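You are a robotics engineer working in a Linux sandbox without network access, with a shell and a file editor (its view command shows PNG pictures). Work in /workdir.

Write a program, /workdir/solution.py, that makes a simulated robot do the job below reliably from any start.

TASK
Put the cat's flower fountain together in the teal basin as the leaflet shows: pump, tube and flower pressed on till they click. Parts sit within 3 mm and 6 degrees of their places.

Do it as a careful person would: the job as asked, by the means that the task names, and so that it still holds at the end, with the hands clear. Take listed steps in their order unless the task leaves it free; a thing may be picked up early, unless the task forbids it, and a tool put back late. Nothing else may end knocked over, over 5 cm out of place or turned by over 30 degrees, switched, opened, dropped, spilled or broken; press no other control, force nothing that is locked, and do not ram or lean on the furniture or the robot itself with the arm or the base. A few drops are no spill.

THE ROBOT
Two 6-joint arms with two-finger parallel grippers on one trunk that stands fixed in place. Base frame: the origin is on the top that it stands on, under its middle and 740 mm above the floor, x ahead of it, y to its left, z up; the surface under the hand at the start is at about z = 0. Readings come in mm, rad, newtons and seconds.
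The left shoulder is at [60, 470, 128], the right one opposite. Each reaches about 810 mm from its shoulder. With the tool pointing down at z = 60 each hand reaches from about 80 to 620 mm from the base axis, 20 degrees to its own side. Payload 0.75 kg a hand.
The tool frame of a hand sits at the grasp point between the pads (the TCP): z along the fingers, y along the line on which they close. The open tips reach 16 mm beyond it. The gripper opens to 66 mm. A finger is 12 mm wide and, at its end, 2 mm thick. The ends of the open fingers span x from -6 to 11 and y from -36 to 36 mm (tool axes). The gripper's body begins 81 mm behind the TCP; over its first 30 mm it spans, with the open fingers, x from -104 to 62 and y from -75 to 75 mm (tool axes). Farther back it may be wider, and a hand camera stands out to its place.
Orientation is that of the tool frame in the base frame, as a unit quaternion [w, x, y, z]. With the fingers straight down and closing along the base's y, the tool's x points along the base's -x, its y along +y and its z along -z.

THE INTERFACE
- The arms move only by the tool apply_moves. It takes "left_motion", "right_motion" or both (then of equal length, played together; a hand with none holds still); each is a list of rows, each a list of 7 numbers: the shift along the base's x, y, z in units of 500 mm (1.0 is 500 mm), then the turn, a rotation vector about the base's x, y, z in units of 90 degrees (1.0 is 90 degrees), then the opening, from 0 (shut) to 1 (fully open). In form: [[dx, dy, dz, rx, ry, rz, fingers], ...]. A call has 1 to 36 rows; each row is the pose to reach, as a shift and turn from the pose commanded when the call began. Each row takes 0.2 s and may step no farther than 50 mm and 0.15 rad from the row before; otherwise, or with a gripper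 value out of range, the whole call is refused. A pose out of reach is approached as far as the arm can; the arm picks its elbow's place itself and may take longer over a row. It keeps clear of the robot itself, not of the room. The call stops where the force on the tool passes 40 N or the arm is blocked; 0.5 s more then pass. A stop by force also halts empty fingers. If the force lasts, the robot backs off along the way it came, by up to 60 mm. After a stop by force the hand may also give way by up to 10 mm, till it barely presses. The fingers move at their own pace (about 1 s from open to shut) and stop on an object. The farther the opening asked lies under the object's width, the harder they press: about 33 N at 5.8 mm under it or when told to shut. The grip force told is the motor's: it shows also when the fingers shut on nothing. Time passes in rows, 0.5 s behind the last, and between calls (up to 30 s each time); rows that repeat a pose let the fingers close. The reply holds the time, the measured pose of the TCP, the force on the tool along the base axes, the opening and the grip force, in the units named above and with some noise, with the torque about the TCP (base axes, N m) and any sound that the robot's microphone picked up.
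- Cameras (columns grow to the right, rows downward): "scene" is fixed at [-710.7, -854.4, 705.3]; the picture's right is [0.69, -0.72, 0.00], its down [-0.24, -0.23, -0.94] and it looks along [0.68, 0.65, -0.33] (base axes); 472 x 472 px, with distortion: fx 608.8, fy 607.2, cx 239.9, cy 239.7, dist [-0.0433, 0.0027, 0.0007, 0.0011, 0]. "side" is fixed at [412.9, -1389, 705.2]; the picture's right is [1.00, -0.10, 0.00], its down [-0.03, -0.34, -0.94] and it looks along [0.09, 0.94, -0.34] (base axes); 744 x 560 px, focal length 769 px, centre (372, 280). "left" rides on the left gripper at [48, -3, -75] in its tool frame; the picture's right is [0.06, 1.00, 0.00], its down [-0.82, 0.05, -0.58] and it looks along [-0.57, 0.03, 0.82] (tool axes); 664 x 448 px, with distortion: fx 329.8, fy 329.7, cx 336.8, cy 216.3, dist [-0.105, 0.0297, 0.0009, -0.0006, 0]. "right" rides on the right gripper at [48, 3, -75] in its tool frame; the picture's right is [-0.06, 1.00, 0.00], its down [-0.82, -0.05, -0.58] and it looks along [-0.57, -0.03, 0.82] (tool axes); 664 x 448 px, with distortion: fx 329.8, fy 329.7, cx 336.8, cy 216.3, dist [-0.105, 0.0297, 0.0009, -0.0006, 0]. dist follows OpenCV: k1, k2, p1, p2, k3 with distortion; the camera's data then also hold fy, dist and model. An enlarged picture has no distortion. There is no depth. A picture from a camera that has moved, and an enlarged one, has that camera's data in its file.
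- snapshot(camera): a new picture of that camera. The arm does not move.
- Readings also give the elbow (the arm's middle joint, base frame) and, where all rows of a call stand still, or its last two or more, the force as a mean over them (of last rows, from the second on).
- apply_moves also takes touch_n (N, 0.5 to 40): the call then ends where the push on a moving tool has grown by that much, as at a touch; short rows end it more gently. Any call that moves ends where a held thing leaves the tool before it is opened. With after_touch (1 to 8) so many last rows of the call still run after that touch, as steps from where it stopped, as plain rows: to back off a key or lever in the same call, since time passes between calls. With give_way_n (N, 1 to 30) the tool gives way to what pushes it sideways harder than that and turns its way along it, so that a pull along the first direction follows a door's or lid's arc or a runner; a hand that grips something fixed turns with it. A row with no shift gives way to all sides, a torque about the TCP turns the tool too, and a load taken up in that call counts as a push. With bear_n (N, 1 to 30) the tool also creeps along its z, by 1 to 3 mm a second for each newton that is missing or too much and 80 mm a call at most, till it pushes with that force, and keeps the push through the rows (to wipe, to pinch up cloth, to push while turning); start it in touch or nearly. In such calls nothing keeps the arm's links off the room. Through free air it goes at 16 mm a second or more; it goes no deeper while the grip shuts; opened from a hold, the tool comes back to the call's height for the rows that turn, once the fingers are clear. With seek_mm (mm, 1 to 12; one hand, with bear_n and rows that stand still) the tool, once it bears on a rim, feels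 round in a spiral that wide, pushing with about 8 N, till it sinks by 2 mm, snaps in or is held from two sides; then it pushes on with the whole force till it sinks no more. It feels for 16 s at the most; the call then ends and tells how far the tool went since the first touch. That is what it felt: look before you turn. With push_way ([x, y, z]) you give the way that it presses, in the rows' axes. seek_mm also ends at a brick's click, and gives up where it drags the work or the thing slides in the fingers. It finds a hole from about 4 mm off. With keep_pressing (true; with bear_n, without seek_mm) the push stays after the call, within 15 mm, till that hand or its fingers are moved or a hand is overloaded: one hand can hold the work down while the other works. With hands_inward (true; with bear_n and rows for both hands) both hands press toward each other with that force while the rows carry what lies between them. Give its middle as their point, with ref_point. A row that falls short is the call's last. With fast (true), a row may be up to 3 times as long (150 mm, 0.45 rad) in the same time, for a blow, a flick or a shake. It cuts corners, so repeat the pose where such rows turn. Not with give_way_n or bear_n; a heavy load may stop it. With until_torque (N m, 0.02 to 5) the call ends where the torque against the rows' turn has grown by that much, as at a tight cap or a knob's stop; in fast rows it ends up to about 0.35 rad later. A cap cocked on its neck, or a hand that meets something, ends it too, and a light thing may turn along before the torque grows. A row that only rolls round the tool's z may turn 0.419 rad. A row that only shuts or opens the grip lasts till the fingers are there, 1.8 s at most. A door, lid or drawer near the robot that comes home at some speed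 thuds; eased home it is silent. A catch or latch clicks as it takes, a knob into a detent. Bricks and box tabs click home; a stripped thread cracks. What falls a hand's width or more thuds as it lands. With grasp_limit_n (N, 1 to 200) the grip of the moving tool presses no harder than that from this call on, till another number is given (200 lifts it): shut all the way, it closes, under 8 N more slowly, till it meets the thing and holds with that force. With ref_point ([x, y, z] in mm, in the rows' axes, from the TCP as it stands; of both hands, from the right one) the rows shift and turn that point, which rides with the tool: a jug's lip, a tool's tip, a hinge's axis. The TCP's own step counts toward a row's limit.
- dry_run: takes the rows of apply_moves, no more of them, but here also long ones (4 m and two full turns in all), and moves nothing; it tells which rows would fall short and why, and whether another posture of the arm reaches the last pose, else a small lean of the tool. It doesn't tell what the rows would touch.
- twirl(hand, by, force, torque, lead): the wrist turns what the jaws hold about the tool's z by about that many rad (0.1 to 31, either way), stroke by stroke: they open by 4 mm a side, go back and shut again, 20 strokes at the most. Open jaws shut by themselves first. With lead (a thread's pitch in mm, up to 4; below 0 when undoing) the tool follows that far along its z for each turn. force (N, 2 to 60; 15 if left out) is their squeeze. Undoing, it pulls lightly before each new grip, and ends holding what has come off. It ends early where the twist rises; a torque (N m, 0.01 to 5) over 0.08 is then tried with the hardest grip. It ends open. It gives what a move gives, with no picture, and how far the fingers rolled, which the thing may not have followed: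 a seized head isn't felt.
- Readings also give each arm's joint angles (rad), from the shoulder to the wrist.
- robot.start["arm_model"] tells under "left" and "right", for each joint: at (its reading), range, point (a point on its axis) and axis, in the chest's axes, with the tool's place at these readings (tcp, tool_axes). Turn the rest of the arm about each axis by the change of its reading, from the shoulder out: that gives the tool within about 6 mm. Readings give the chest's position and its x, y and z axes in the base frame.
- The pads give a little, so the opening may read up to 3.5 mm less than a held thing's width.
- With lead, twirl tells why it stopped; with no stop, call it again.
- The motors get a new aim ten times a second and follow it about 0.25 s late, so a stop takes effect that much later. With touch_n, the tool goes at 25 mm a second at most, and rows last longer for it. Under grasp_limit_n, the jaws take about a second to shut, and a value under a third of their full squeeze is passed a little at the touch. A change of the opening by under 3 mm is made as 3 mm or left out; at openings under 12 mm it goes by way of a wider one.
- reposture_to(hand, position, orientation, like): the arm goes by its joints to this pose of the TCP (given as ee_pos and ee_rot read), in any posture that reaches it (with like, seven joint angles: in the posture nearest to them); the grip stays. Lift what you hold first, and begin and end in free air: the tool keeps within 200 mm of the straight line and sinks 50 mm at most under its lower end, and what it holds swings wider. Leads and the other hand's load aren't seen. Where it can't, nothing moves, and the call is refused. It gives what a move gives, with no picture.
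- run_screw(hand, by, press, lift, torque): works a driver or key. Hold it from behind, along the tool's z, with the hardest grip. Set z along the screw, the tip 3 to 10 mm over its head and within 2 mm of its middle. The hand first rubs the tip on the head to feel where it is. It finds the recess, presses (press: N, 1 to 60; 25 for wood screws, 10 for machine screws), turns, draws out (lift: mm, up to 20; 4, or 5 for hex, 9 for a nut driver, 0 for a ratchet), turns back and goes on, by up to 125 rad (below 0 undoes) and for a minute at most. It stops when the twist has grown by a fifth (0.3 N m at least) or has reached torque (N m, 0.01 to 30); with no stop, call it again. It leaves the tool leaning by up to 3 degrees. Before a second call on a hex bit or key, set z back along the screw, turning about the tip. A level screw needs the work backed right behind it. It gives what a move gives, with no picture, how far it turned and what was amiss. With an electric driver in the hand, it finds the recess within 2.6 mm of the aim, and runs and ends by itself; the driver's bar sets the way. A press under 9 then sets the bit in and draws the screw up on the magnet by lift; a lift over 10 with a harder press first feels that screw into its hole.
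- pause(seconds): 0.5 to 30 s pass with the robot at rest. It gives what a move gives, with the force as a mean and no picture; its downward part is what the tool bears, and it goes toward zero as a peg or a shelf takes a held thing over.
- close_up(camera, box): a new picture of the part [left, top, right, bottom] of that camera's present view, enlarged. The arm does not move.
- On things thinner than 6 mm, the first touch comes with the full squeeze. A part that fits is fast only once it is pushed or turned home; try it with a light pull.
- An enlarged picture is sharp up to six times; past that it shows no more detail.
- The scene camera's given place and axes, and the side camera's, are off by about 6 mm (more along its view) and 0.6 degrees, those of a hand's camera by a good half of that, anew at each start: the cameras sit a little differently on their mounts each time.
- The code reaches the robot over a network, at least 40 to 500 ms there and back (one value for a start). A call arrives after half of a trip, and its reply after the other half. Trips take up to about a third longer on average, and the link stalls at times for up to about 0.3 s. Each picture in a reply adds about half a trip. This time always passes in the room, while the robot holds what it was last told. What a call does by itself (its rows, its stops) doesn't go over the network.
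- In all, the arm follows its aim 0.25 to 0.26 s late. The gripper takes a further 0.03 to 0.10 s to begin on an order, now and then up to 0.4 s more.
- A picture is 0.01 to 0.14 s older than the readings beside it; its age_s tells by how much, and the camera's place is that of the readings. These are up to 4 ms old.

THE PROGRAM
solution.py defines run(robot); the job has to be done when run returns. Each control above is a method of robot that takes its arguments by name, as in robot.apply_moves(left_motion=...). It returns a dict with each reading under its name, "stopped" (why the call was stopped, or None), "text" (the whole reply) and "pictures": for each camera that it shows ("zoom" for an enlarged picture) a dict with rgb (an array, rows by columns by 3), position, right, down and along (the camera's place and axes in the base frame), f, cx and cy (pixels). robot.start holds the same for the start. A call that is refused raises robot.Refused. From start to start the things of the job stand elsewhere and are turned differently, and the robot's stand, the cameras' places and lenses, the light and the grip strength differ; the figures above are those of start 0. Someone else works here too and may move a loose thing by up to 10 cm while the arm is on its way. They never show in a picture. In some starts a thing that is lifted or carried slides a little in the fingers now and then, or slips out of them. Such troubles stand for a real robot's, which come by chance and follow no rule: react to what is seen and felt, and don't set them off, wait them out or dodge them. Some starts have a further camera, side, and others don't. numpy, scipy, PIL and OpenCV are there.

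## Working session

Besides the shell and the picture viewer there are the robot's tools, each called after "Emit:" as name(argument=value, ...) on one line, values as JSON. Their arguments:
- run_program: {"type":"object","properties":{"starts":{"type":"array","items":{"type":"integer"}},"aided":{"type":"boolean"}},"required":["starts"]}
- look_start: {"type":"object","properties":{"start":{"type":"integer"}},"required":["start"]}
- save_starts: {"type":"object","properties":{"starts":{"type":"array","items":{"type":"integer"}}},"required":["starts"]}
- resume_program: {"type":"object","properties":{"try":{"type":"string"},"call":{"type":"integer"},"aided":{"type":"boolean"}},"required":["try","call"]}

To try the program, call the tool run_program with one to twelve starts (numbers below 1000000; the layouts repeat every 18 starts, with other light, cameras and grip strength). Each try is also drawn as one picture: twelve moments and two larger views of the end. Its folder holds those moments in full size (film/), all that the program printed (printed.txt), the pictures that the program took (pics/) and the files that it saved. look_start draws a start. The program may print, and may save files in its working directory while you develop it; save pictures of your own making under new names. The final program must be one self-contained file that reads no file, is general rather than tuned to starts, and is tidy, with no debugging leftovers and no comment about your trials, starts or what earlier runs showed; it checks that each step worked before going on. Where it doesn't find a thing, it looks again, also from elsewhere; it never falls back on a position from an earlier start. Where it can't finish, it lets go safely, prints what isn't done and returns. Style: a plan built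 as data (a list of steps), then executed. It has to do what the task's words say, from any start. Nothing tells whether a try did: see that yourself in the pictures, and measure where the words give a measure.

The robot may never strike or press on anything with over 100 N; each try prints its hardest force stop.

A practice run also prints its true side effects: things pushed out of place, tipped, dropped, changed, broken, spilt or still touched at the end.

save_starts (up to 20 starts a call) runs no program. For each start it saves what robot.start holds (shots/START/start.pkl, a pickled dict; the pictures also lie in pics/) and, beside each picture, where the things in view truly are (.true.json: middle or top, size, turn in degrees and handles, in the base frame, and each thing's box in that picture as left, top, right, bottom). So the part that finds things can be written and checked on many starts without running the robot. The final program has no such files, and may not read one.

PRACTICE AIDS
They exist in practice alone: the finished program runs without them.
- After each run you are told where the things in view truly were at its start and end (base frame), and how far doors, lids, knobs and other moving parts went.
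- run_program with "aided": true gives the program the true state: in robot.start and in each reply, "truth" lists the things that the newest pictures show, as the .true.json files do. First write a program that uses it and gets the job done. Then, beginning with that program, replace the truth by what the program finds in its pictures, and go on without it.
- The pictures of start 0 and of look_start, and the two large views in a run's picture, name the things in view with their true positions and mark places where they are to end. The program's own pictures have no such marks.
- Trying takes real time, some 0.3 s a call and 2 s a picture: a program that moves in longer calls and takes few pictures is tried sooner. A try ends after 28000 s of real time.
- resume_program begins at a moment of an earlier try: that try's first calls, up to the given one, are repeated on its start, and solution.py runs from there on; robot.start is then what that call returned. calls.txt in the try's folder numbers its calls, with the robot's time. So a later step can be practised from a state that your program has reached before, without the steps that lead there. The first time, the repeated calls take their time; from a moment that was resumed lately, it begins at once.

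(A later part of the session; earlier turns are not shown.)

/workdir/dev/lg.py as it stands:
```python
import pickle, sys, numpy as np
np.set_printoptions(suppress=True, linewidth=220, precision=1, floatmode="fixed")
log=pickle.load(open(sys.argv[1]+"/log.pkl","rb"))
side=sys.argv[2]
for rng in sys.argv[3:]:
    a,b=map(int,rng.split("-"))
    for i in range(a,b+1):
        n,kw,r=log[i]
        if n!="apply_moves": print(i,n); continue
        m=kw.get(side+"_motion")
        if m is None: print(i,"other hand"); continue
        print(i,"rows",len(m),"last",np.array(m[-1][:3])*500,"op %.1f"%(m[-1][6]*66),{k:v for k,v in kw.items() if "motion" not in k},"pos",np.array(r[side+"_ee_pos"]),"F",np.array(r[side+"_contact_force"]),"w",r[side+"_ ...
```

```bash
cd /workdir/dev; cat p5_job.py
```

```text
# ---------------------------------------------------------------- the plan

# kind: the part; onto: what it is seated on; seat: where its foot ends on that; entry: how far above
# its seat it begins to engage; hold: at what height and width the pads take it; squeeze: how far under
# that width they are sent; push: for a part that has to click, at what height and opening the
# fingertips can press on it; watched: it hides its seat from its own hand, so the other hand looks.
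Step = namedtuple("Step", "kind onto seat entry hold squeeze push watched")
PLAN = [
    Step("pump", "basin", (0, 0, 8), 7, (18, 38), 38, (30, 22), False),
    Step("collar", "basin", (0, 0, 15), 23, (13, 56), 4, None, False),
    Step("tube", "basin", (0, 0, 38), 14, (56, 17), 17, (67, 0), False),
    Step("dish", "basin", (0, 0, 46), 60, (13.5, 28), 28, None, True),
    Step("pod", "dish", (RING, 0, 3.3), 4, (11.5, 40), 5, None, False),
    Step("pod", "dish", (-RING, 0, 3.3), 4, (11.5, 40), 5, None, False),
    Step("disc", "basin", (0, 0, 65), 41, (17, 30), 30, None, True),
    Step("flower", "basin", (0, 0, 95), 11, (25, 22), 22, (32, 0), False),
]
ATTEMPTS = 10   # at each step

# Places to look from: degrees inward about the shoulder, mm from it and the hand's lean.
LOOKOUTS = [(52, 430, 0), (52, 330, 0), (52, 240, 0), (60, 190, -20), (75, 330, 0), (20, 400, 0), (20, 250, 0),
            (95, 260, -15), (15, 190, -20)]
# Where a part that catches on its seat's edge is tried next: mm away from the shoulder and across.
NUDGES = [(-0.3, 0), (-1.5, 0), (-0.5, 1.5), (-0.5, -1.5), (1.2, 0), (-2.2, 1.5), (-2.2, -1.5), (1, 2), (1, -2)]
ON_PEGS = ("tube", "flower")   # the parts that are laid out on pegs
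FLOORS = {"basin": 8, "dish": 3.3, "disc": 6}   # where things lie in the wide parts
PAD = np.array([2.1, 0, 11])   # the middle between the pads, in tool axes
CRUISE = 170.0                 # the height at which an empty hand clears everything

Sighting = namedtuple("Sighting", "trust kind pose")
# frame: ahead of the hand, along its closing line and back up its way down; lean: of the fingers, ahead.
Way = namedtuple("Way", "frame lean opening")
Load = namedtuple("Load", "held place axes")   # the part's pose in the tool; where and with what axes to set it down


class Trouble(Exception):
    """Something did not go as it should."""


class Missing(Trouble):
    """A thing is not seen from any lookout."""


def check(stopped):
    if stopped:
        raise Trouble(stopped)


def upright(pose):
    return Pose(pose.p, swing(pose.axis, Z) @ pose.R)


def tilt(pose):
    return np.degrees(angle(pose.axis, Z))


def resting(pose):
    """A part's pose as it stands: upright, unless it plainly leans on something."""
    return upright(pose) if tilt(pose) < 4 else pose


def apart(a, b):
    """The distance between points as seen from above."""
    return np.linalg.norm((a - b)[..., :2], axis=-1)


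def overlap(a, b):
    return apart(a.pose.p, b.pose.p) < 0.8 * (SHAPES[a.kind].radius + SHAPES[b.kind].radius)


def half_turn(a):
    """The angle of a line, which is the same after half a turn."""
    return (a + np.pi / 2) % np.pi - np.pi / 2


def fan(most, stride):
    """Angles from none out to that many degrees either way."""
    return np.radians(sorted(range(most, -most - 1, -stride), key=abs))


def hand_points(width):
    """Points on the outside of the fingers, the camera and the gripper's body, in tool axes."""
    points = [(x, side * (width / 2 + y), 16 - s) for s in range(0, 80, 6) for side in (-1, 1)
              for x in (-3 - 0.36 * s, 2, 8 + 0.2 * s) for y in (0.1 * s, 2 + 0.45 * s)]
    points += [(x, y, z) for x, z in ((30, -88), (48, -75), (68, -61)) for y in (-25, -12, 0, 12, 25)]
    points += [(x, y, z) for x in range(-104, 63, 15) for y in range(-75, 76, 15) for z in (-81, -111)]
    return np.array(points, float)


class Job:
    def __init__(self, robot):
        self.link = Link(robot)
        self.arms = [Arm(self.link, side) for side in ("left", "right")]
        self.arm = self.arms[0]            # the arm at work
        self.built = [("basin", ORIGIN)]   # the parts in place, in the basin's axes
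        self.basin = {}                    # where each arm sees the basin
        self.loose = [step.kind for step in PLAN]
        self.sightings = []                # of the loose parts
        self.load = None                   # what the arm at work holds
        self.places = None                 # where parts stood flat on the board
        self.lost = set()                  # the parts that were not found standing

    def other(self, arm):
        return self.arms[arm is self.arms[0]]

    def nearest(self, point):
        return min(self.arms, key=lambda arm: apart(point, arm.shoulder))

    def sighted(self, kind):
        return [one for one in self.sightings if one.kind == kind]

    def standing(self, arm):
        """What is built so far, as (shape, pose) for that arm."""
        return [(SHAPES[kind], self.basin[arm] * pose) for kind, pose in self.built]

    def widest(self):
        """The topmost of the wide parts in place, and its pose in the basin's axes."""
        return [(kind, pose) for kind, pose in self.built if kind in FLOORS][-1]

    def seat(self, step):
        """The step's seat in the basin's axes."""
        return dict(self.built)[step.onto] * Pose(np.array(step.seat, float), np.eye(3))

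    # ------------------------------------------------------------ getting about

    @staticmethod
    def travel(arm, goal, height=CRUISE):
        """Go to the goal, and sideways no lower than the height."""
        if apart(goal.p, arm.tool.p) > 10:
            if arm.tool.p[2] < height - 5:
                check(arm.shift(Z * (height + 15 - arm.tool.p[2]), stride=15))
            check(arm.move(goal.shifted(Z * max(height - goal.p[2], 0))))
        check(arm.move(goal))

    @staticmethod
    def post(arm, inward, reach, lean, height):
        yaw = -np.sign(arm.shoulder[1]) * np.radians(inward)
        return Pose(arm.shoulder * (1, 1, 0) + turn(Z * yaw) @ (reach, 0, height), facing(yaw, lean))

    def park(self, arm):
        goal = self.post(arm, 20, 280, 0, 230)
        if np.linalg.norm(arm.tool.p - goal.p) > 40:
            self.travel(arm, goal)

    def face_basin(self, arm, back, height, lean):
        """Bring an empty hand to look at the basin, from that far back and that high."""
        arm.opening = WIDEST
        plane = arm.plane(self.basin[arm].p)
        self.travel(arm, Pose(self.basin[arm].p + plane @ (-back, 0, height), facing(heading(plane[:, 0]), lean)))

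    def watch(self, arm):
        """Post the arm beside the basin, to watch the other hand's work."""
        for _ in range(3):
            before = self.basin[arm].p
            self.face_basin(arm, 210, 160, 26)
            if self.find_stack(arm, arm.look(), 10) and apart(self.basin[arm].p, before) < 25:
                return
        raise Trouble("the basin is no longer where it was")

    # ------------------------------------------------------------ finding

    def fit_stack(self, arm, view, guess, slack):
        """Find what is built so far near the guess, and level the arm by it."""
        stack = Stack(self.built)
        spin = 0.1 if "dish" not in dict(self.built) else 3 if slack > 3 else 0.3
        loose = np.array([slack, slack, min(slack, 6), 1.5, 1.5, spin])
        fit = locate(view, stack, guess, loose)
        fit = refine(view, stack, fit.pose, loose * (2, 2, 2, 2, 2, 1), spread=0.8)
        dbg("stack", view, [(stack, fit.pose)], fit, guess)  #D
        if fit.score < 0.42 or fit.seen < 320:
            return False
        before, self.basin[arm] = self.basin.get(arm), arm.level(view, fit.pose)
        if before is None or apart(before.p, fit.pose.p) > 20:
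            self.basin[self.other(arm)] = self.basin[arm]
        return True

    def find_stack(self, arm, view, slack):
        """Find what is built so far where it was last seen, or else anywhere in the picture."""
        if self.basin and self.fit_stack(arm, view, self.basin[arm], slack):
            return True
        kind, seat = self.widest()
        sure, fit = max(spot(view, kind, 5 + seat.p[2], lambda feet: True, 4),
                        key=lambda one: one[0], default=(0, None))
        if sure < 0.38:
            return False
        fit = refine(view, SHAPES[kind], fit.pose, np.array([20, 20, 20, 6, 6, 1]))
        guesses = [fit.pose * Pose(np.zeros(3), turn(Z * a)) * seat.inv() for a in (0, np.pi)]
        before = self.basin.get(arm, ORIGIN)
        return self.fit_stack(arm, view, min(guesses, key=lambda pose: angle(pose.R[:, 0], before.R[:, 0])), 4)

    def scan(self, arm, view, kinds, floor, allowed, lean):
        """Note the loose parts that the picture shows on that floor, each checked on an enlargement."""
        found = [Sighting(sure, kind, fit.pose) for kind in sorted(set(kinds))
                 for sure, fit in spot(view, kind, floor, allowed, lean, kind in self.lost) if sure > 0.45]
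        while found:
            first = max(found, key=lambda one: one.trust)
            rivals = {one.kind: one for one in sorted(found, key=lambda one: one.trust) if overlap(one, first)}
            found = [one for one in found if not overlap(one, first)]
            if any(old.kind == first.kind and old.trust > 0.8 and apart(old.pose.p, first.pose.p) < 10
                   for old in self.sightings):
                continue
            close = arm.zoom(view, (SHAPES[first.kind], first.pose))
            checked = []
            for _, kind, pose in rivals.values():
                fit = locate_part(close, kind, pose, np.array([2, 2, 3, 0.7 * lean, 0.7 * lean, 2]))
                dbg("spot " + kind, close, [(SHAPES[kind], fit.pose)], fit, pose, "trust %.2f at %s" % (trust(view, kind, fit), fit.pose.p.round()))  #D
                checked.append(Sighting(trust(view, kind, fit), kind, resting(fit.pose)))
            self.note(max(checked, key=lambda one: one.trust))

    def note(self, new):
        """Keep a sighting, unless another part is surer to stand there, or this one far surer to stand elsewhere."""
        rivals = [old.trust for old in self.sightings if old.kind != new.kind and overlap(old, new)]
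        if new.trust > max([0.65 if fallen(new.pose) else 0.6] + rivals):
            self.forget(new)
            same = sorted([new, *self.sighted(new.kind)], key=lambda one: one.trust < new.trust + 0.2)
            others = [old for old in self.sightings if old.kind != new.kind]
            self.sightings = same[:self.loose.count(new.kind)] + others

    def forget(self, sighting):
        self.sightings = [old for old in self.sightings if not overlap(old, sighting)]

    def scan_board(self, arm, view, allowed):
        basin = self.basin[arm].p
        self.scan(arm, view, self.loose, basin[2], lambda feet: allowed(feet) & (apart(feet, basin) > 85), 1.5)

    def survey(self, arm, lookout):
        """Look for the basin and the loose parts from one lookout."""
        self.park(self.other(arm))
        arm.opening = WIDEST
        self.travel(arm, self.post(arm, *lookout, 280))
        view = arm.look()
        view.tint = arm.tint = colours(view)[1][:2]
        if self.find_stack(arm, view, 10) or self.basin:
            self.scan_board(arm, view, lambda feet: apart(feet, arm.shoulder) < 540)

    def search(self, found):
        """Go from lookout to lookout, the best ones first, till found() holds. Returns whether it does."""
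        for lookouts in (LOOKOUTS[:3], LOOKOUTS[3:]):
            for arm in (self.arm, self.other(self.arm)):
                for lookout in lookouts:
                    if found():
                        return True
                    self.survey(arm, lookout)
        return found()

    def explore(self):
        """Look over the whole board."""
        for arm in self.arms:
            for lookout in LOOKOUTS[:3]:
                self.survey(arm, lookout)
        if not self.search(lambda: self.basin):
            raise Missing("the basin was not found")
        self.places = [one.pose.p for one in self.sightings if one.kind not in ON_PEGS]

    def search_basin(self, arm, step):
        """Look for a lost part on what is built. Returns its pose in the basin's axes if it is at its seat."""
        self.park(self.other(arm))
        self.face_basin(arm, 100, 175, 0)
        view = arm.look()
        self.find_stack(arm, view, 10)
        view.blockers = self.standing(arm)
        basin, seat, (wide, base) = self.basin[arm], self.seat(step), self.widest()
        placed = [basin.at(pose.p) for kind, pose in self.built if kind == step.kind]
        known = len(self.sighted(step.kind))
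        for place, radius in ((seat.p, 12), (base.p + Z * FLOORS[wide], 80), (seat.p + Z * step.entry, 25)):
            middle = basin.at(place)

            def allowed(feet):
                return np.all([apart(feet, middle) < radius] + [apart(feet, p) > 35 for p in placed], axis=0)

            self.scan(arm, view, [step.kind], middle[2], allowed, 5)
            if len(self.sighted(step.kind)) > known:
                found = min(self.sighted(step.kind), key=lambda one: apart(one.pose.p, middle))
                part = basin.inv() * found.pose
                say("IN BASIN", step.kind, part.p - seat.p, "tilt %.1f" % tilt(part), rel_truth(step.kind))  #D
                if np.linalg.norm(part.p - seat.p) > 7:
                    return None
                self.forget(found)
                return self.inspect(arm, step, Pose(seat.p, upright(part).R)) or part
        return None

    # ------------------------------------------------------------ taking a part

    def placing_axes(self, arm, step):
        """The yaw and the lean of the hand as it seats the part."""
        seat = self.basin[arm] * self.seat(step)
        yaw, leans = heading(seat.p - arm.shoulder), (12, 16, 20, 24)
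        if any(step.seat[:2]):   # beside the tube, which the fingers have to straddle
            off = half_turn(yaw - heading(seat.p - self.basin[arm].p))
            yaw, leans = yaw + np.clip(off, -0.38, 0.38) - off, (12, 16)
        highest = seat.p + Z * (step.entry + step.hold[0] + 45)
        return yaw, next((lean for lean in leans if arm.stretch(Pose(highest, facing(yaw, lean))) < 550), leans[-1])

    def ways(self, arm, step, part):
        """The ways to take a part, the best first."""
        openings = [min(step.hold[1] + spare, WIDEST) for spare in (26, 14, 9)]
        if not fallen(part):
            yaw, lean = self.placing_axes(arm, step)
            return [Way(turn(Z * (yaw + a)), lean, opening) for opening in openings for a in fan(90, 15)]
        outward, lean = arm.plane(part.p)[:, 0] @ unit(across(part.axis, Z)), FALLEN[step.kind].take
        ways = [Way(turn(part.axis * roll) @ turn(Z * heading(side * part.axis)), -side * lean, opening)
                for roll in fan(45, 15) for opening in openings for side in (1, -1) if side * outward > -0.5]
< truncated lines 305-389 >
... = look_again(2)
            say("down", miss)  #D
            if (np.abs(miss) < np.array([2.5, 3.0, 2.0]) + 0.2 * attempt).all():
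                break
        else:
            raise Trouble(f"the hand could not be lined up with the {step.kind}")
        if not SHAPES[step.kind].repeat:   # a round part's axes are set by the hand's
            part = Pose(part.p, swing(up, part.axis) @ way.frame)
        held = arm.tool.inv() * part
        self.forget(Sighting(1, step.kind, part))
        arm.grip(step.hold[1] - step.squeeze)
        say("gripped", arm.width, arm.reading("finger_force"))  #D
        place = part.p - Z * lowest(SHAPES[step.kind], part.R)
        self.load = Load(held.shifted(-Y * held.at(Z * step.hold[0])[1]), place, arm.tool.R)
        self.link.clicked = False
        self.check_hold(step)

    def gripping(self, step):
        """Whether the fingers stand as they do with the part between them."""
        return -(8 if step.kind == "collar" else 3.5) < self.arm.width - step.hold[1] < 2

    def check_hold(self, step):
        if not self.gripping(step):
            raise Trouble(f"the {step.kind} is not between the fingers")

    # ------------------------------------------------------------ seating a part

    def measure(self, eye, shape, guess, slack, zoom=False):
        """Fit a part near the guess and the basin beside it, in one picture. Returns the part's pose."""
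        view = eye.look()
        if zoom:
            view = eye.zoom(view, (shape, guess), (SHAPES["basin"], self.basin[eye]))
        view.blockers = self.standing(eye)
        near = refine(view, shape, guess, np.array([0.6, 0.6, 0.6, 0.7, 0.7, 1]), spread=0.7)
        wide = locate(view, shape, guess, np.array([*np.clip([slack, slack, slack], 2.5, (12, 12, 6)), 3, 3, 3]))
        fit = wide if wide.score > near.score + 0.04 or wide.seen > 500 else near
        dbg("part", view, [(shape, fit.pose)], fit, guess, "near %.2f wide %.2f" % (near.score, wide.score))  #D
        if fit.score < 0.45:
            raise Trouble("the part is not seen where it should be")
        view.blockers = [(shape, fit.pose)]
        part = view.tool.inv() * fit.pose
        if not self.fit_stack(eye, view, self.basin[eye], slack):
            raise Trouble("the basin is no longer where it was")
        return view.tool * part

    def gauge(self, step, slack):
        """Look at the held part and its seat. Returns the tool's pose that has the part seated."""
        arm, held = self.arm, self.load.held
        shape = SHAPES[step.kind]
        self.check_hold(step)
        if step.kind == "collar":
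            shape = Squashed(shape, min(arm.width / step.hold[1], 1))
        if step.watched:
            eye = self.other(arm)
            guess = self.basin[eye] * self.basin[arm].inv() * arm.tool * held
            part = self.measure(eye, shape, guess, slack, zoom=True)
            held = Pose(held.at(Z * step.hold[0]), arm.tool.R.T @ part.R) * Pose(-Z * step.hold[0], np.eye(3))
            self.basin[arm] = self.basin[eye].shifted((arm.tool * held).p - part.p)
        else:
            part = self.measure(arm, shape, arm.tool * held, slack)
            held = arm.tool.inv() * part
        self.load = self.load._replace(held=held)
        axes = upright(arm.tool * held).R @ held.R.T
        return Pose((self.basin[arm] * self.seat(step)).p - axes @ held.p, axes)

    def carry(self, step):
        """Lift the part and take it over its seat."""
        arm, held = self.arm, self.load.held
        axes = facing(*self.placing_axes(arm, step))
        axes = swing(axes @ held.axis, Z) @ axes
        if step.kind == "dish":   # its rings go where the hands can get at them
            off = half_turn(heading(axes @ held.R[:, 0]) - np.pi / 2)
            axes = turn(Z * (np.clip(off, -0.25, 0.25) - off)) @ axes
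        top = max([SHAPES[one.kind].height for one in self.sightings] + [Stack(self.built).height])
        over = (self.basin[arm] * self.seat(step)).p + Z * (top + 20 - self.seat(step).p[2])
        goal = Pose(over - axes @ held.p, axes)
        mischief(self, step, goal)  #D
        self.travel(arm, goal, goal.p[2])

    def insert(self, step):
        """Line the held part up over its seat and lower it in."""
        def lower(height):
            """Go down to that height over the seat, or till the part jams. Returns the height reached."""
            arm.shift(Z * (goal.p[2] + height - arm.aim.p[2]), stride=4, touch_n=14)
            report(arm, goal, "lower %d" % height)  #D
            self.check_hold(step)
            return arm.tool.p[2] - goal.p[2]

        arm = self.arm
        # A part that binds on the pump or the tube slides home once it is let go; a pull would lift the basin.
        enough = 6 if step.push else max(step.entry - 7, 3)
        arm.settle(self.gauge(step, 10).shifted(Z * (step.entry + 15)), tries=1)
        goal = self.gauge(step, 3)
        for nudge in NUDGES:
            nudge = arm.plane(goal.p) @ (*nudge, 0)
            for attempt in range(8):
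                arm.settle(goal.shifted(nudge + Z * (step.entry + 5)), within=0.6, tries=3)
                goal = self.gauge(step, 2)
                say("over", (arm.tool.p - goal.p - Z * step.entry) @ arm.plane(goal.p), "tilt %.1f" % tilt(arm.tool * self.load.held), rel_truth(step.kind))  #D
                if apart(arm.tool.p, goal.p + nudge) < 0.7 + 0.15 * attempt and tilt(arm.tool * self.load.held) < 1.7:
                    break
            else:
                raise Trouble(f"the {step.kind} could not be lined up with its place")
            self.link.clicked = False
            height = lower(max(step.entry - 9, -2))
            if height < step.entry - 1.5:
                if step.entry > 9:
                    height = lower(0 if step.push else -2)
                if height < enough:
                    return
            say("STUCK", height)  #D
            check(arm.shift(Z * (step.entry + 30 - height), stride=6))
            goal = self.gauge(step, 4)
        raise Trouble(f"the {step.kind} would not go in")

    def release(self, step):
        self.load = None
        self.arm.grip(min(step.hold[1] + 14, WIDEST))
        check(self.arm.shift(Z * 60, stride=10))

    def push_home(self, arm, step):
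        """Press on the part's top with the fingertips."""
        height, opening = step.push
        axes = facing(*self.placing_axes(arm, step))
        arm.grip(opening)
        for _ in range(4):
            seat = self.basin[arm] * self.seat(step)
            goal = Pose(self.measure(arm, SHAPES[step.kind], seat, 3).at(Z * height) - axes @ (TIP + X), axes)
            if np.linalg.norm(arm.tool.p - goal.p - 6 * Z) < 2 and apart(arm.tool.p, goal.p) < 1:
                break
            arm.settle(goal.shifted(6 * Z), within=0.6)
        check(arm.shift(Z * (goal.p[2] - 2 - arm.aim.p[2]), stride=3))
        report(arm, goal, "on top")  #D
        arm.press(32)
        check(arm.shift(Z * 60, stride=10))
        arm.grip(WIDEST)

    def inspect(self, eye, step, guess):
        """Look at the part in its place. Returns its pose in the basin's axes, or None if it is not there."""
        shape = SHAPES[step.kind]
        view = eye.look()
        if step.watched:
            view = eye.zoom(view, (SHAPES["basin"], self.basin[eye]), (shape, self.basin[eye] * guess))
        built, self.built = self.built, self.built + [(step.kind, guess)]
        found = self.fit_stack(eye, view, self.basin[eye], 4)
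        self.built = built
        if not found:
            return None
        guess = self.basin[eye] * guess
        close = view if step.watched else eye.zoom(view, (shape, guess))
        close.blockers = self.standing(eye)
        near = refine(close, shape, guess, np.array([1, 1, 0.6, 0.7, 0.7, 2]), spread=1)
        wide = locate(close, shape, guess, np.array([3, 3, 3, 3, 3, 3]))
        fit = wide if wide.score > near.score + 0.04 else near
        dbg("inspect", close, [(shape, fit.pose)], fit, guess, "near %.2f wide %.2f" % (near.score, wide.score))  #D
        say("colour %.2f" % colour_share(view, step.kind, fit.pose))  #D
        return self.basin[eye].inv() * fit.pose if fit.score > 0.5 else None

    def finish(self, arm, step, part):
        """Press the part home if it has still to click, and count it as built if it sits in its place."""
        seat = self.seat(step)
        for _ in range(3):
            say("CONFIRM", step.kind, part and (part.p - seat.p, "tilt %.1f" % tilt(part)), rel_truth(step.kind))  #D
            if part and step.push and not self.link.clicked and apart(part.p, seat.p) < 2.5 and tilt(part) < 8:
                self.push_home(arm, step)
                part = self.inspect(arm, step, Pose(seat.p, upright(part).R))
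            else: break  #D
        if part is None:
            raise Trouble(f"the {step.kind} is not in its place")
        if not (step.push and self.link.clicked):
            if np.linalg.norm(part.p - seat.p) > (2.5 if step.push else 3) or tilt(part) > 4.5:
                self.note(Sighting(1, step.kind, self.basin[arm] * part))
                raise Trouble(f"the {step.kind} does not sit in its place")
            if step.push:
                print(f"The {step.kind} sits in its place under the full push, but no click was heard.")
        self.built.append((step.kind, Pose(seat.p, upright(part).R)))
        if step.kind == "dish":
            self.built += [("ring", self.seat(later)) for later in PLAN if later.onto == "dish"]
        self.loose.remove(step.kind)
        self.link.clicked = False

    # ------------------------------------------------------------ whole steps

    def do(self, step):
        """Find the step's part, take it, seat it and see that it sits."""
        if self.places is None:
            self.explore()
        for arm in (self.arm, self.other(self.arm)):
            if len(self.sighted(step.kind)) < self.loose.count(step.kind):
                part = self.search_basin(arm, step)
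                if part:
                    return self.finish(arm, step, part)
        if not self.search(lambda: self.sighted(step.kind)):
            self.lost |= {step.kind} & set(FALLEN)
            raise Missing(f"the {step.kind} was not found")
        if fallen(self.sighted(step.kind)[0].pose):
            self.stand_up(step)
        self.pick(step)
        arm = self.arm
        eye = self.other(arm) if step.watched else arm
        if step.watched:
            self.watch(eye)
        self.carry(step)
        self.insert(step)
        if step.push and not self.link.clicked:
            arm.press(28)
        guess = Pose(self.seat(step).p, upright(self.basin[arm].inv() * arm.tool * self.load.held).R)
        self.release(step)
        return self.finish(arm, step, self.inspect(eye, step, guess))

    def stand_up(self, step):
        """Take a part that has fallen over to a free place, and let it go so nearly upright that it stands."""
        self.pick(step)
        arm, held = self.arm, self.load.held
        lean = -np.sign(held.axis[0]) * FALLEN[step.kind].stand
        parts = [Pose(place, np.eye(3)) for place in self.places + [self.load.place]
                 if not any(overlap(one, Sighting(1, step.kind, ORIGIN.shifted(place))) for one in self.sightings)]
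        # Fingers that lean away from the shoulder would line up with the forearm and lock the wrist.
        turns = [turn(Z * a) for a in fan(120, 30) if lean * np.cos(a) < 5]
        choices = [(part, Way(arm.plane(part.p) @ aside, lean, WIDEST)) for part in parts for aside in turns]
        choices = [one for one in choices if arm.stretch(self.grasp(step, *one).shifted(Z * CRUISE)) < 560]
        if not choices:
            raise Trouble(f"there is no free place to stand the {step.kind} on")
        part, way = max(choices, key=lambda one: min(self.room(arm, step, *one), 25))
        say("STAND UP at", part.p, "yaw %.0f lean %.0f room %.0f" % (np.degrees(heading(way.frame[:, 0])), lean, self.room(arm, step, part, way)), rel_truth(step.kind))  #D
        check(arm.shift(Z * 100, stride=15))
        self.check_hold(step)
        self.load = Load(held, part.p, self.grasp(step, part, way).R)
        self.set_down(step)
        self.note(Sighting(1, step.kind, Pose(part.p, upright(arm.tool * held).R)))
        self.release(step)

    def set_down(self, step):
        """Lower the held part onto its place till it touches."""
        arm, (held, place, axes) = self.arm, self.load
        if angle(axes @ held.axis, Z) < 0.3:
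            axes = swing(axes @ held.axis, Z) @ axes
        goal = Pose(place + Z * lowest(SHAPES[step.kind], axes @ held.R) - axes @ held.p, axes)
        self.travel(arm, goal.shifted(Z * 80), CRUISE + 20)
        soft = step.kind == "collar"   # the fingers stand the same with it and without it
        if soft and colour_share(arm.look(), step.kind, arm.tool * held) < 0.25:
            return
        arm.settle(goal.shifted(Z * 28), within=2, tries=2)
        report(arm, goal, "over place")  #D
        arm.shift(-Z * 42, stride=4, touch_n=10)
        report(arm, goal, "set down"); arm.look(); say(rel_truth(step.kind))  #D

    def recover(self, step):
        """Put back what is held, unless it is fast in its seat, and lift the hands."""
        if self.load:
            if not self.link.clicked and (self.gripping(step) or self.arm.width > self.arm.opening + 3):
                self.set_down(step)
            self.release(step)
        for arm in self.arms:
            if arm.tool.p[2] < CRUISE - 20:
                arm.grip(max(arm.opening, min(arm.width + 12, WIDEST)))
                check(arm.shift(Z * (CRUISE + 15 - arm.tool.p[2]), stride=15))

    def withdraw(self, step):
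        """Leave the hands empty and clear of the work."""
        self.recover(step)
        for arm in self.arms:
            self.park(arm)


def persist(robot, job, action, step):
    """Try the action, and after a trouble recover and try again. Returns whether it got done."""
    failures = 0
    while failures < ATTEMPTS:
        try:
            if failures:
                job.recover(step)
            action(step)
            return True
        except (Trouble, robot.Refused) as trouble:
            print(f"At the {step.kind}: {trouble}")
            say("TROUBLE", step.kind, trouble, rel_truth(step.kind))  #D
            if isinstance(trouble, Missing) and DEV_SHORT: return False  #D
            failures += ATTEMPTS / 2 if isinstance(trouble, Missing) else 1
    return False


def run(robot):
    robot = watch(robot)  #D
    try:  #D
        assemble(robot)  #D
    finally:  #D
        robot.save()  #D
def assemble(robot):  #D
    job = Job(robot)
    for step in PLAN:
        if not persist(robot, job, job.do, step):
            break
    persist(robot, job, job.withdraw, step)
    print("Not done: " + ", ".join(job.loose) if job.loose else "The fountain is put together.")
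```

```bash
cd /workdir/dev; sed -n 303,392p p5_job.py
```

```text
        ways = [Way(turn(part.axis * roll) @ turn(Z * heading(side * part.axis)), -side * lean, opening)
                for roll in fan(45, 15) for opening in openings for side in (1, -1) if side * outward > -0.5]
        floor = part.p[2] - lowest(SHAPES[step.kind], part.R)
        return [way for way in ways if self.grasp(step, part, way).at(hand_points(way.opening))[:, 2].min() > floor + 2]

    @staticmethod
    def grasp(step, part, way):
        """The tool's pose that has the part between the pads."""
        axes = way.frame @ facing(0, way.lean)
        rise = FALLEN[step.kind].rise if fallen(part) else 0
        return Pose(part.at(Z * step.hold[0]) + way.frame[:, 2] * rise - axes @ PAD, axes)

    def room(self, arm, step, part, way):
        """How far the hand stays from other things as it goes down round the part."""
        points = self.grasp(step, part, way).at(hand_points(way.opening))
        things = [*self.standing(arm), (PEDESTAL, ORIGIN.shifted(across(arm.shoulder, Z)))]
        things += [(SHAPES[one.kind], one.pose) for one in self.sightings
                   if not overlap(one, Sighting(1, step.kind, part))]
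        return min(shape.gap(pose.local(points)) for shape, pose in things if shape is not SHAPES["ring"])

    def sight(self, arm, step, view, guess, slack):
        """The pose of a part that stands about where it is guessed, or None."""
        shape = SHAPES[step.kind]
        big = shape.radius > 50
        view.blockers = self.standing(arm)
        lean = 3 if tilt(guess) > 4 else 1.5 if big else 0.7
        loose = np.array([slack, slack, min(slack, 6), lean, lean, 3])
        fit = locate_part(view, step.kind, guess, loose)
        if step.kind == "tube" and fit.score > 0.4:   # its rim's edges lie too close for the whole picture
            view = arm.zoom(view, (shape, fit.pose))
            ends = [ORIGIN, Pose(Z * shape.height, DOWN)] if fallen(guess) else [ORIGIN]   # their chamfers differ
            fit = max((locate_part(view, step.kind, fit.pose * end, np.r_[2.5, 2.5, 4, loose[3:]]) for end in ends),
                      key=lambda one: one.score)
        dbg("see " + step.kind, view, [(shape, fit.pose)], fit, guess)  #D
        if fit.score < 0.55 or fit.seen < 80:
            return None
        if big and tilt(guess) < 4 and apart(fit.pose.p, self.basin[arm].p) > 85:
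            return arm.level(view, fit.pose)
        return resting(fit.pose)

    def approach(self, arm, step, part):
        """Come over the part, turned so that the fingers have room. Returns its pose and that way."""
        way, moved = None, True
        for _ in range(5):
            ways = self.ways(arm, step, part)
            rooms = [min(self.room(arm, step, part, one), 8) for one in ways]
            if fallen(part) and max(rooms, default=0) < 1:
                break
            if not moved and self.room(arm, step, part, way) > max(rooms) - 2:
                return part, way
            way = ways[np.argmax(rooms)]
            say("pick", step.kind, "yaw %.0f of %.0f roll %.0f lean %d open %d room %.0f" % (np.degrees(heading(way[0][:, 0])), np.degrees(heading(ways[0][0][:, 0])), np.degrees(np.arcsin(way[0][2, 1])), way[1], way[2], self.room(arm, step, part, way)))  #D
            arm.opening = way.opening
            self.travel(arm, self.grasp(step, part, way).shifted(way.frame @ (-20, 0, 75)))
            view = arm.look()
            seen = self.sight(arm, step, view, part, 12)
            if seen:
                self.note(Sighting(1, step.kind, seen))
            self.scan_board(arm, view, lambda feet: apart(feet, part.p) < 170)
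            if seen is None:
                raise Trouble(f"the {step.kind} is no longer where it was")
            part, moved = seen, apart(seen.p, part.p) > 20
        raise Trouble(f"the hand finds no room round the {step.kind}")

    def pick(self, step):
        """Close the fingers of the nearer hand on the part."""
        sighting = self.sighted(step.kind)[0]
        arm = self.arm = self.nearest(sighting.pose.p)
        self.forget(sighting)
        self.park(self.other(arm))
        first, way = self.approach(arm, step, sighting.pose)

        def look_again(slack):
            seen = self.sight(arm, step, arm.look(), part, slack)
            if seen is None or apart(seen.p, first.p) > 7:
                raise Trouble(f"the {step.kind} is no longer where it was")
            return seen, (arm.tool.p - self.grasp(step, seen, way).p) @ way.frame

        part, up = first, way.frame[:, 2]
        for attempt in range(6):
            arm.settle(self.grasp(step, part, way).shifted(up * 25), within=1.5, tries=2)
            part, miss = look_again(4)
            say("above", miss)  #D
            if np.linalg.norm(miss[:2]) > 2.2:
                continue
            check(arm.shift(-up * miss[2], stride=6, touch_n=10))
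            part, miss = look_again(2)
            say("down", miss)  #D
            if (np.abs(miss) < np.array([2.5, 3.0, 2.0]) + 0.2 * attempt).all():
                break
```

```bash
cd /workdir; python3 dev/lg.py runs/041_start155 right 255-275; grep -n "" runs/041_start155/log.txt | sed -n '/flower/,$p' | tail -70 | cut -c1-220; ls runs/041_start155 | tr '\n' ' '
```

```text
255 rows 3 last [ 0.0  0.0 38.1] op 48.0 {} pos [264.3  21.9 185.8] F [ 0.3 -1.1 -1.0] w 48.4 g 0.1  
256 rows 9 last [ -51.6 -236.3  -29.4] op 48.0 {} pos [ 210.9 -211.9  172.1] F [0.0 1.2 0.9] w 48.4 g 0.0  
257 rows 2 last [  0.0   0.0 -53.9] op 48.0 {} pos [ 210.6 -214.1  122.5] F [0.1 0.9 2.1] w 48.4 g 0.1  
258 snapshot
259 rows 6 last [  4.0  21.9 -47.6] op 48.0 {} pos [ 215.2 -193.2   73.7] F [0.9 0.3 1.5] w 48.4 g 0.0  
260 rows 5 last [ 1.9 -0.3 -5.2] op 48.0 {} pos [ 217.2 -193.8   69.3] F [ 0.5 -0.3  0.4] w 48.4 g 0.0  
261 snapshot
262 rows 5 last [  0.0   0.0 -25.0] op 48.0 {'touch_n': 10} pos [ 217.6 -193.2   44.9] F [-0.6 -0.3  2.5] w 48.4 g 0.8  
263 snapshot
264 rows 6 last [0.0 0.0 0.0] op 0.0 {} pos [ 219.6 -194.2   44.8] F [ 1.4 -3.2  6.7] w 37.0 g 26.9  
265 rows 3 last [-1.2  1.2 80.9] op 0.0 {} pos [ 214.7 -195.1  115.2] F [ 0.1 -0.1 -1.5] w 37.0 g 27.7  
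266 rows 6 last [  0.0   0.0 -52.0] op 0.0 {} pos [ 216.4 -192.5   73.4] F [1.0 0.8 0.7] w 37.0 g 26.4  
267 rows 11 last [  0.0   0.0 -42.0] op 0.0 {'touch_n': 10} pos [ 217.6 -190.1   51.7] F [0.5 0.4 0.8] w 37.0 g 27.3 stopped in row 8 (right hand): the force on the tool changed 
268 snapshot
269 rows 6 last [0.0 0.0 0.0] op 36.0 {} pos [ 217.5 -190.6   51.8] F [-0.8 -0.7  1.1] w 37.4 g 6.3  
270 rows 7 last [ 0.0  0.0 60.0] op 36.0 {} pos [ 216.3 -193.4  106.1] F [ 0.8 -0.6 -2.0] w 37.4 g 7.3  
271 rows 6 last [0.0 0.0 0.0] op 49.4 {} pos [ 216.6 -192.5  107.1] F [ 0.5  0.7 -1.9] w 49.4 g 0.0  
272 rows 6 last [ 0.0  0.0 77.9] op 49.4 {} pos [ 217.5 -191.3  183.0] F [ 0.0  0.6 -0.8] w 49.4 g 0.0  
273 rows 5 last [  8.9 120.7  -4.8] op 66.0 {} pos [227.8 -72.0 182.5] F [-1.0 -3.2 -1.0] w 65.9 g 0.0  
274 rows 1 last [0.0 0.0 0.0] op 66.0 {} pos [228.2 -71.5 183.0] F [-0.8 -3.2 -1.1] w 65.9 g 0.0  
275 snapshot
180:233   [104] stack score 0.62 seen 2887 moved [ 8.4  3.8 -9.5] turned [-1.1  1.7  0.5] 
181:238   [105] part score 0.62 seen 1754 moved [0.9 1.4 1.5] turned [-0.1 -0.4 -0.2] near 0.48 wide 0.62
182:238   [106] stack score 0.64 seen 2520 moved [-0.7  0.9  0.1] turned [-0.2  0.1 -0.1] 
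183:241   [107] part score 0.62 seen 1756 moved [-0.2  0.2 -0.2] turned [0.1 0.1 0.1] near 0.62 wide 0.62
184:241   [108] stack score 0.64 seen 2519 moved [-0.2  0.3  0.2] turned [ 0.1  0.1 -0.3] 
185:246   [109] part score 0.62 seen 1735 moved [ 0.3 -0.1  0.1] turned [-0.0  0.1 -0.1] near 0.62 wide 0.62
186:246   [110] stack score 0.64 seen 2278 moved [ 0.1  0.5 -0.2] turned [ 0.2  0.1 -0.0] 
187:246 over [-0.7 -0.5  5.2] tilt 0.7 [([-1.0, -1.0, 93.0], [118.0, 146.0], 1)]
188:247 lower 32 [-0.4 -0.1 32.1] tilt [0.1 0.7 0.0] F [ 0.4 -0.3  0.6] w 29.4
189:248 lower -2 [-0.0  0.3  0.1] tilt [0.0 0.4 0.1] F [0.1 0.6 4.4] w 29.4
190:252   [111] stack score 0.64 seen 2814 moved [ 0.4 -0.3  0.1] turned [-0.2  0.0 -0.4] 
191:252   [112] inspect score 0.72 seen 1682 moved [ 0.0 -0.6 -0.3] turned [-0.1 -0.1 -0.1] near 0.72 wide 0.72
192:252 colour 0.41
193:252 CONFIRM disc (array([ 0.1, -0.6, -0.3]), 'tilt 0.2') [([-1.0, 0.0, 47.0], [73.0, 99.0], 0)]
194:254 pick flower yaw 67 of 67 roll 0 lean 16 open 48 room 93
195:258   [113] see flower score 0.82 seen 538 moved [-3.6  3.5  2.4] turned [ 0.3 -0.3  0.8] 
196:261   [114] see flower score 0.79 seen 574 moved [-1.0  0.5  0.8] turned [ 0.1 -0.1  0.3] 
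197:261 above [-0.2 -1.4 25.0]
198:263   [115] see flower score 0.77 seen 558 moved [-0.1  0.5  0.6] turned [-0.2 -1.5  0.3] 
199:263 down [ 0.0 -1.8 -0.0]
200:264 gripped 37.0 26.9
201:264 TROUBLE flower the flower is not between the fingers [([-51.0, -214.0, -14.0], [6.0, 44.0], 5)]
202:266 over place [ 0.2 -0.4 28.5] tilt [ 0.2 -0.1  0.1] F [ 1.2 -0.5  0.7] w 37.0
203:267 STOPPED stopped in row 8 (right hand): the force on the tool changed by as much as was asked; the commanded pose now lies on the row's line, as far along as the tool got
204:267 set down [ 2.9 -0.2  6.8] tilt [ 0.2 -0.9  0.1] F [ 0.6 -0.2  0.8] w 37.0
205:268 [([-54.0, -211.0, -7.0], [13.0, 51.0], 5)]
206:275   [116] stack score 0.77 seen 2332 moved [ 0.6 -0.1  0.4] turned [ 0.1  0.1 -4.5] 
207:280   [117] stack score 0.61 seen 2510 moved [-6.2 -5.1 -1.0] turned [ 0.3 -1.1  0.5] 
208:285   [118] stack score 0.78 seen 2232 moved [ 0.3 -2.2 -1.6] turned [ 0.1 -0.1 -0.5] 
209:288   [119] stack score 0.78 seen 1192 moved [ 1.3  2.0 -3.2] turned [ 0.1 -0.5  0.5] 
210:291   [120] stack score 0.83 seen 1834 moved [-0.7 -0.8  0.5] turned [-0.2  0.3 -0.1] 
211:296   [121] stack score 0.56 seen 2484 moved [-1.9 -2.9  0.1] turned [ 1.4  0.3 -2.8] 
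212:299   [122] stack score 0.61 seen 2086 moved [ 4.2 -0.3 -1.6] turned [-1.8 -0.7  0.5] 
213:302   [123] stack score 0.67 seen 2373 moved [ 2.9 -0.2 -3.4] turned [0.1 0.3 0.0] 
214:307   [124] stack score 0.76 seen 2188 moved [-0.4  2.1  1.1] turned [ 0.5 -0.4 -0.2] 
215:310   [125] stack score 0.78 seen 3090 moved [ 2.5 -1.1  3.1] turned [-0.5  0.2  0.1] 
216:313   [126] stack score 0.97 seen 46 moved [-4.1 -5.4 -0.2] turned [ 0.2 -0.7  0.0] 
217:316   [127] stack score 0.85 seen 484 moved [-5.3 -4.0 -2.9] turned [0.1 0.2 0.0] 
218:319   [128] stack score 0.79 seen 1033 moved [ 5.3 11.8  2.6] turned [0.5 0.1 0.5] 
219:322   [129] stack score 0.00 seen 0 moved [0.0 0.0 0.0] turned [0.0 0.0 0.0] 
220:327   [130] stack score 0.66 seen 2962 moved [ 4.0  7.5 -1.8] turned [ 0.5 -0.8 -0.1] 
221:330   [131] stack score 0.61 seen 2387 moved [-12.3   4.4   6.3] turned [0.3 0.5 0.8] 
222:333   [132] stack score 0.40 seen 858 moved [16.0 25.2 -5.1] turned [-0.1  4.5  0.1] 
223:333   [133] stack score 0.38 seen 2122 moved [1.0 1.5 3.6] turned [ 1.3 -0.8 -2.3] 
224:336   [134] stack score 0.75 seen 876 moved [ 20.2 -18.6  -0.9] turned [-0.7  0.4 -0.6] 
225:339   [135] stack score 0.00 seen 0 moved [0.0 0.0 0.0] turned [0.0 0.0 0.0] 
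226:342   [136] stack score 0.00 seen 0 moved [0.0 0.0 0.0] turned [0.0 0.0 0.0] 
227:342   [137] stack score 0.40 seen 2360 moved [ 2.5 -1.6 -0.4] turned [-0.8  0.1  0.4] 
228:342 TROUBLE flower the flower was not found [([-159.0, -215.0, -22.0], [-14.0, 48.0], 145)]
229:347   [138] stack score 0.79 seen 2080 moved [-15.3   4.4   4.7] turned [-0.3  0.2 -2.4] 
230:352   [139] stack score 0.63 seen 2139 moved [-16.5   8.3   7.2] turned [ 0.1 -0.4  1.0] 
231:357   [140] stack score 0.78 seen 2224 moved [ 0.3 -2.0 -1.5] turned [-0.1  0.0 -0.5] 
232:360   [141] stack score 0.80 seen 1192 moved [ 1.4  1.6 -2.6] turned [ 0.1 -0.4  0.4] 
233:363   [142] stack score 0.83 seen 1899 moved [-0.9 -0.8  0.8] turned [-0.3  0.1 -0.3] 
234:368   [143] stack score 0.57 seen 2454 moved [-0.8 -2.3  0.6] turned [-0.1  0.2 -2.2] 
235:371   [144] stack score 0.61 seen 2290 moved [ 4.7 -1.1 -4.2] turned [-0.6 -0.7  1.0] 
236:374   [145] stack score 0.67 seen 2357 moved [ 2.1  0.4 -3.0] turned [0.3 0.4 0.2] 
237:379   [146] stack score 0.76 seen 2201 moved [-0.5  2.6  0.7] turned [ 0.6 -0.3  0.0] 
238:382   [147] stack score 0.79 seen 3089 moved [ 2.1 -1.6  3.3] turned [-0.6  0.3  0.1] 
239:385   [148] stack score 0.98 seen 43 moved [-4.0 -4.9 -1.3] turned [0.2 0.0 0.0] 
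240:388   [149] stack score 0.84 seen 492 moved [-4.7 -4.9 -2.8] turned [0.1 0.1 0.0] 
241:391   [150] stack score 0.70 seen 1044 moved [ 7.9 16.6 -0.9] turned [ 1.4 -1.3 -1.8] 
242:394   [151] stack score 0.00 seen 0 moved [0.0 0.0 0.0] turned [0.0 0.0 0.0] 
243:399   [152] stack score 0.65 seen 2942 moved [ 4.2  7.4 -2.1] turned [ 0.5 -0.7 -0.2] 
244:402   [153] stack score 0.61 seen 2454 moved [-12.6   4.3   6.3] turned [ 0.1  1.0 -0.5] 
245:405   [154] stack score 0.47 seen 370 moved [15.9 -8.0  6.4] turned [-0.1  1.0  0.0] 
246:408   [155] stack score 0.73 seen 919 moved [ 3.7 -6.9 -7.3] turned [-0.5 -1.1  1.6] 
247:411   [156] stack score 0.00 seen 0 moved [0.0 0.0 0.0] turned [0.0 0.0 0.0] 
248:414   [157] stack score 0.00 seen 0 moved [0.0 0.0 0.0] turned [0.0 0.0 0.0] 
249:414 TROUBLE flower the flower was not found [([-159.0, -215.0, -22.0], [-14.0, 48.0], 145)]
calls.txt d001_stack.jpg d002_stack.jpg d003_spot_disc.jpg d004_spot_dish.jpg d005_spot_pod.jpg d006_spot_pump.jpg d007_spot_collar.jpg d008_stack.jpg d009_spot_tube.jpg d010_stack.jpg d011_spot_pump.jpg d012_spot_pod.jpg d013_spot_disc.jpg d014_stack.jpg d015_spot_flower.jpg d016_spot_pump.jpg d017_spot_pod.jpg d018_spot_disc.jpg d019_stack.jpg d020_spot_tube.jpg d021_see_pump.jpg d022_spot_collar.jpg d023_see_pump.jpg d024_see_pump.jpg d025_see_pump.jpg d026_see_pump.jpg d027_part.jpg d028_stack.jpg d029_part.jpg d030_stack.jpg d031_part.jpg d032_stack.jpg d033_stack.jpg d034_inspect.jpg d035_see_collar.jpg d036_spot_tube.jpg d037_see_collar.jpg d038_see_collar.jpg d039_part.jpg d040_stack.jpg d041_part.jpg d042_stack.jpg d043_part.jpg d044_stack.jpg d045_part.jpg d046_stack.jpg d047_stack.jpg d048_inspect.jpg d049_see_tube.jpg d050_spot_dish.jpg d051_see_tube.jpg d052_see_tube.jpg d053_see_tube.jpg d054_see_tube.jpg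 d055_part.jpg d056_stack.jpg d057_part.jpg d058_stack.jpg d059_part.jpg d060_stack.jpg d061_stack.jpg d062_inspect.jpg d063_see_dish.jpg d064_see_dish.jpg d065_see_dish.jpg d066_stack.jpg d067_part.jpg d068_stack.jpg d069_part.jpg d070_stack.jpg d071_part.jpg d072_stack.jpg d073_stack.jpg d074_inspect.jpg d075_see_pod.jpg d076_see_pod.jpg d077_see_pod.jpg d078_part.jpg d079_stack.jpg d080_part.jpg d081_stack.jpg d082_part.jpg d083_stack.jpg d084_part.jpg d085_stack.jpg d086_part.jpg d087_stack.jpg d088_stack.jpg d089_inspect.jpg d090_see_pod.jpg d091_see_pod.jpg d092_see_pod.jpg d093_part.jpg d094_stack.jpg d095_part.jpg d096_stack.jpg d097_part.jpg d098_stack.jpg d099_stack.jpg d100_inspect.jpg d101_see_disc.jpg d102_see_disc.jpg d103_see_disc.jpg d104_stack.jpg d105_part.jpg d106_stack.jpg d107_part.jpg d108_stack.jpg d109_part.jpg d110_stack.jpg d111_stack.jpg d112_inspect.jpg d113_see_flower.jpg d114_see_flower.jpg d115_see_flower.jpg d116_stack.jpg d117_stack.jpg d118_stack.jpg d119_stack.jpg d120_stack.jpg d121_stack.jpg d122_stack.jpg d123_stack.jpg d124_stack.jpg d125_stack.jpg d126_stack.jpg d127_stack.jpg d128_stack.jpg d129_stack.jpg d130_stack.jpg d131_stack.jpg d132_stack.jpg d133_stack.jpg d134_stack.jpg d135_stack.jpg d136_stack.jpg d137_stack.jpg d138_stack.jpg d139_stack.jpg d140_stack.jpg d141_stack.jpg d142_stack.jpg d143_stack.jpg d144_stack.jpg d145_stack.jpg d146_stack.jpg d147_stack.jpg d148_stack.jpg d149_stack.jpg d150_stack.jpg d151_stack.jpg d152_stack.jpg d153_stack.jpg d154_stack.jpg d155_stack.jpg d156_stack.jpg d157_stack.jpg film film.png log.pkl log.txt pics printed.txt solution.py 
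```

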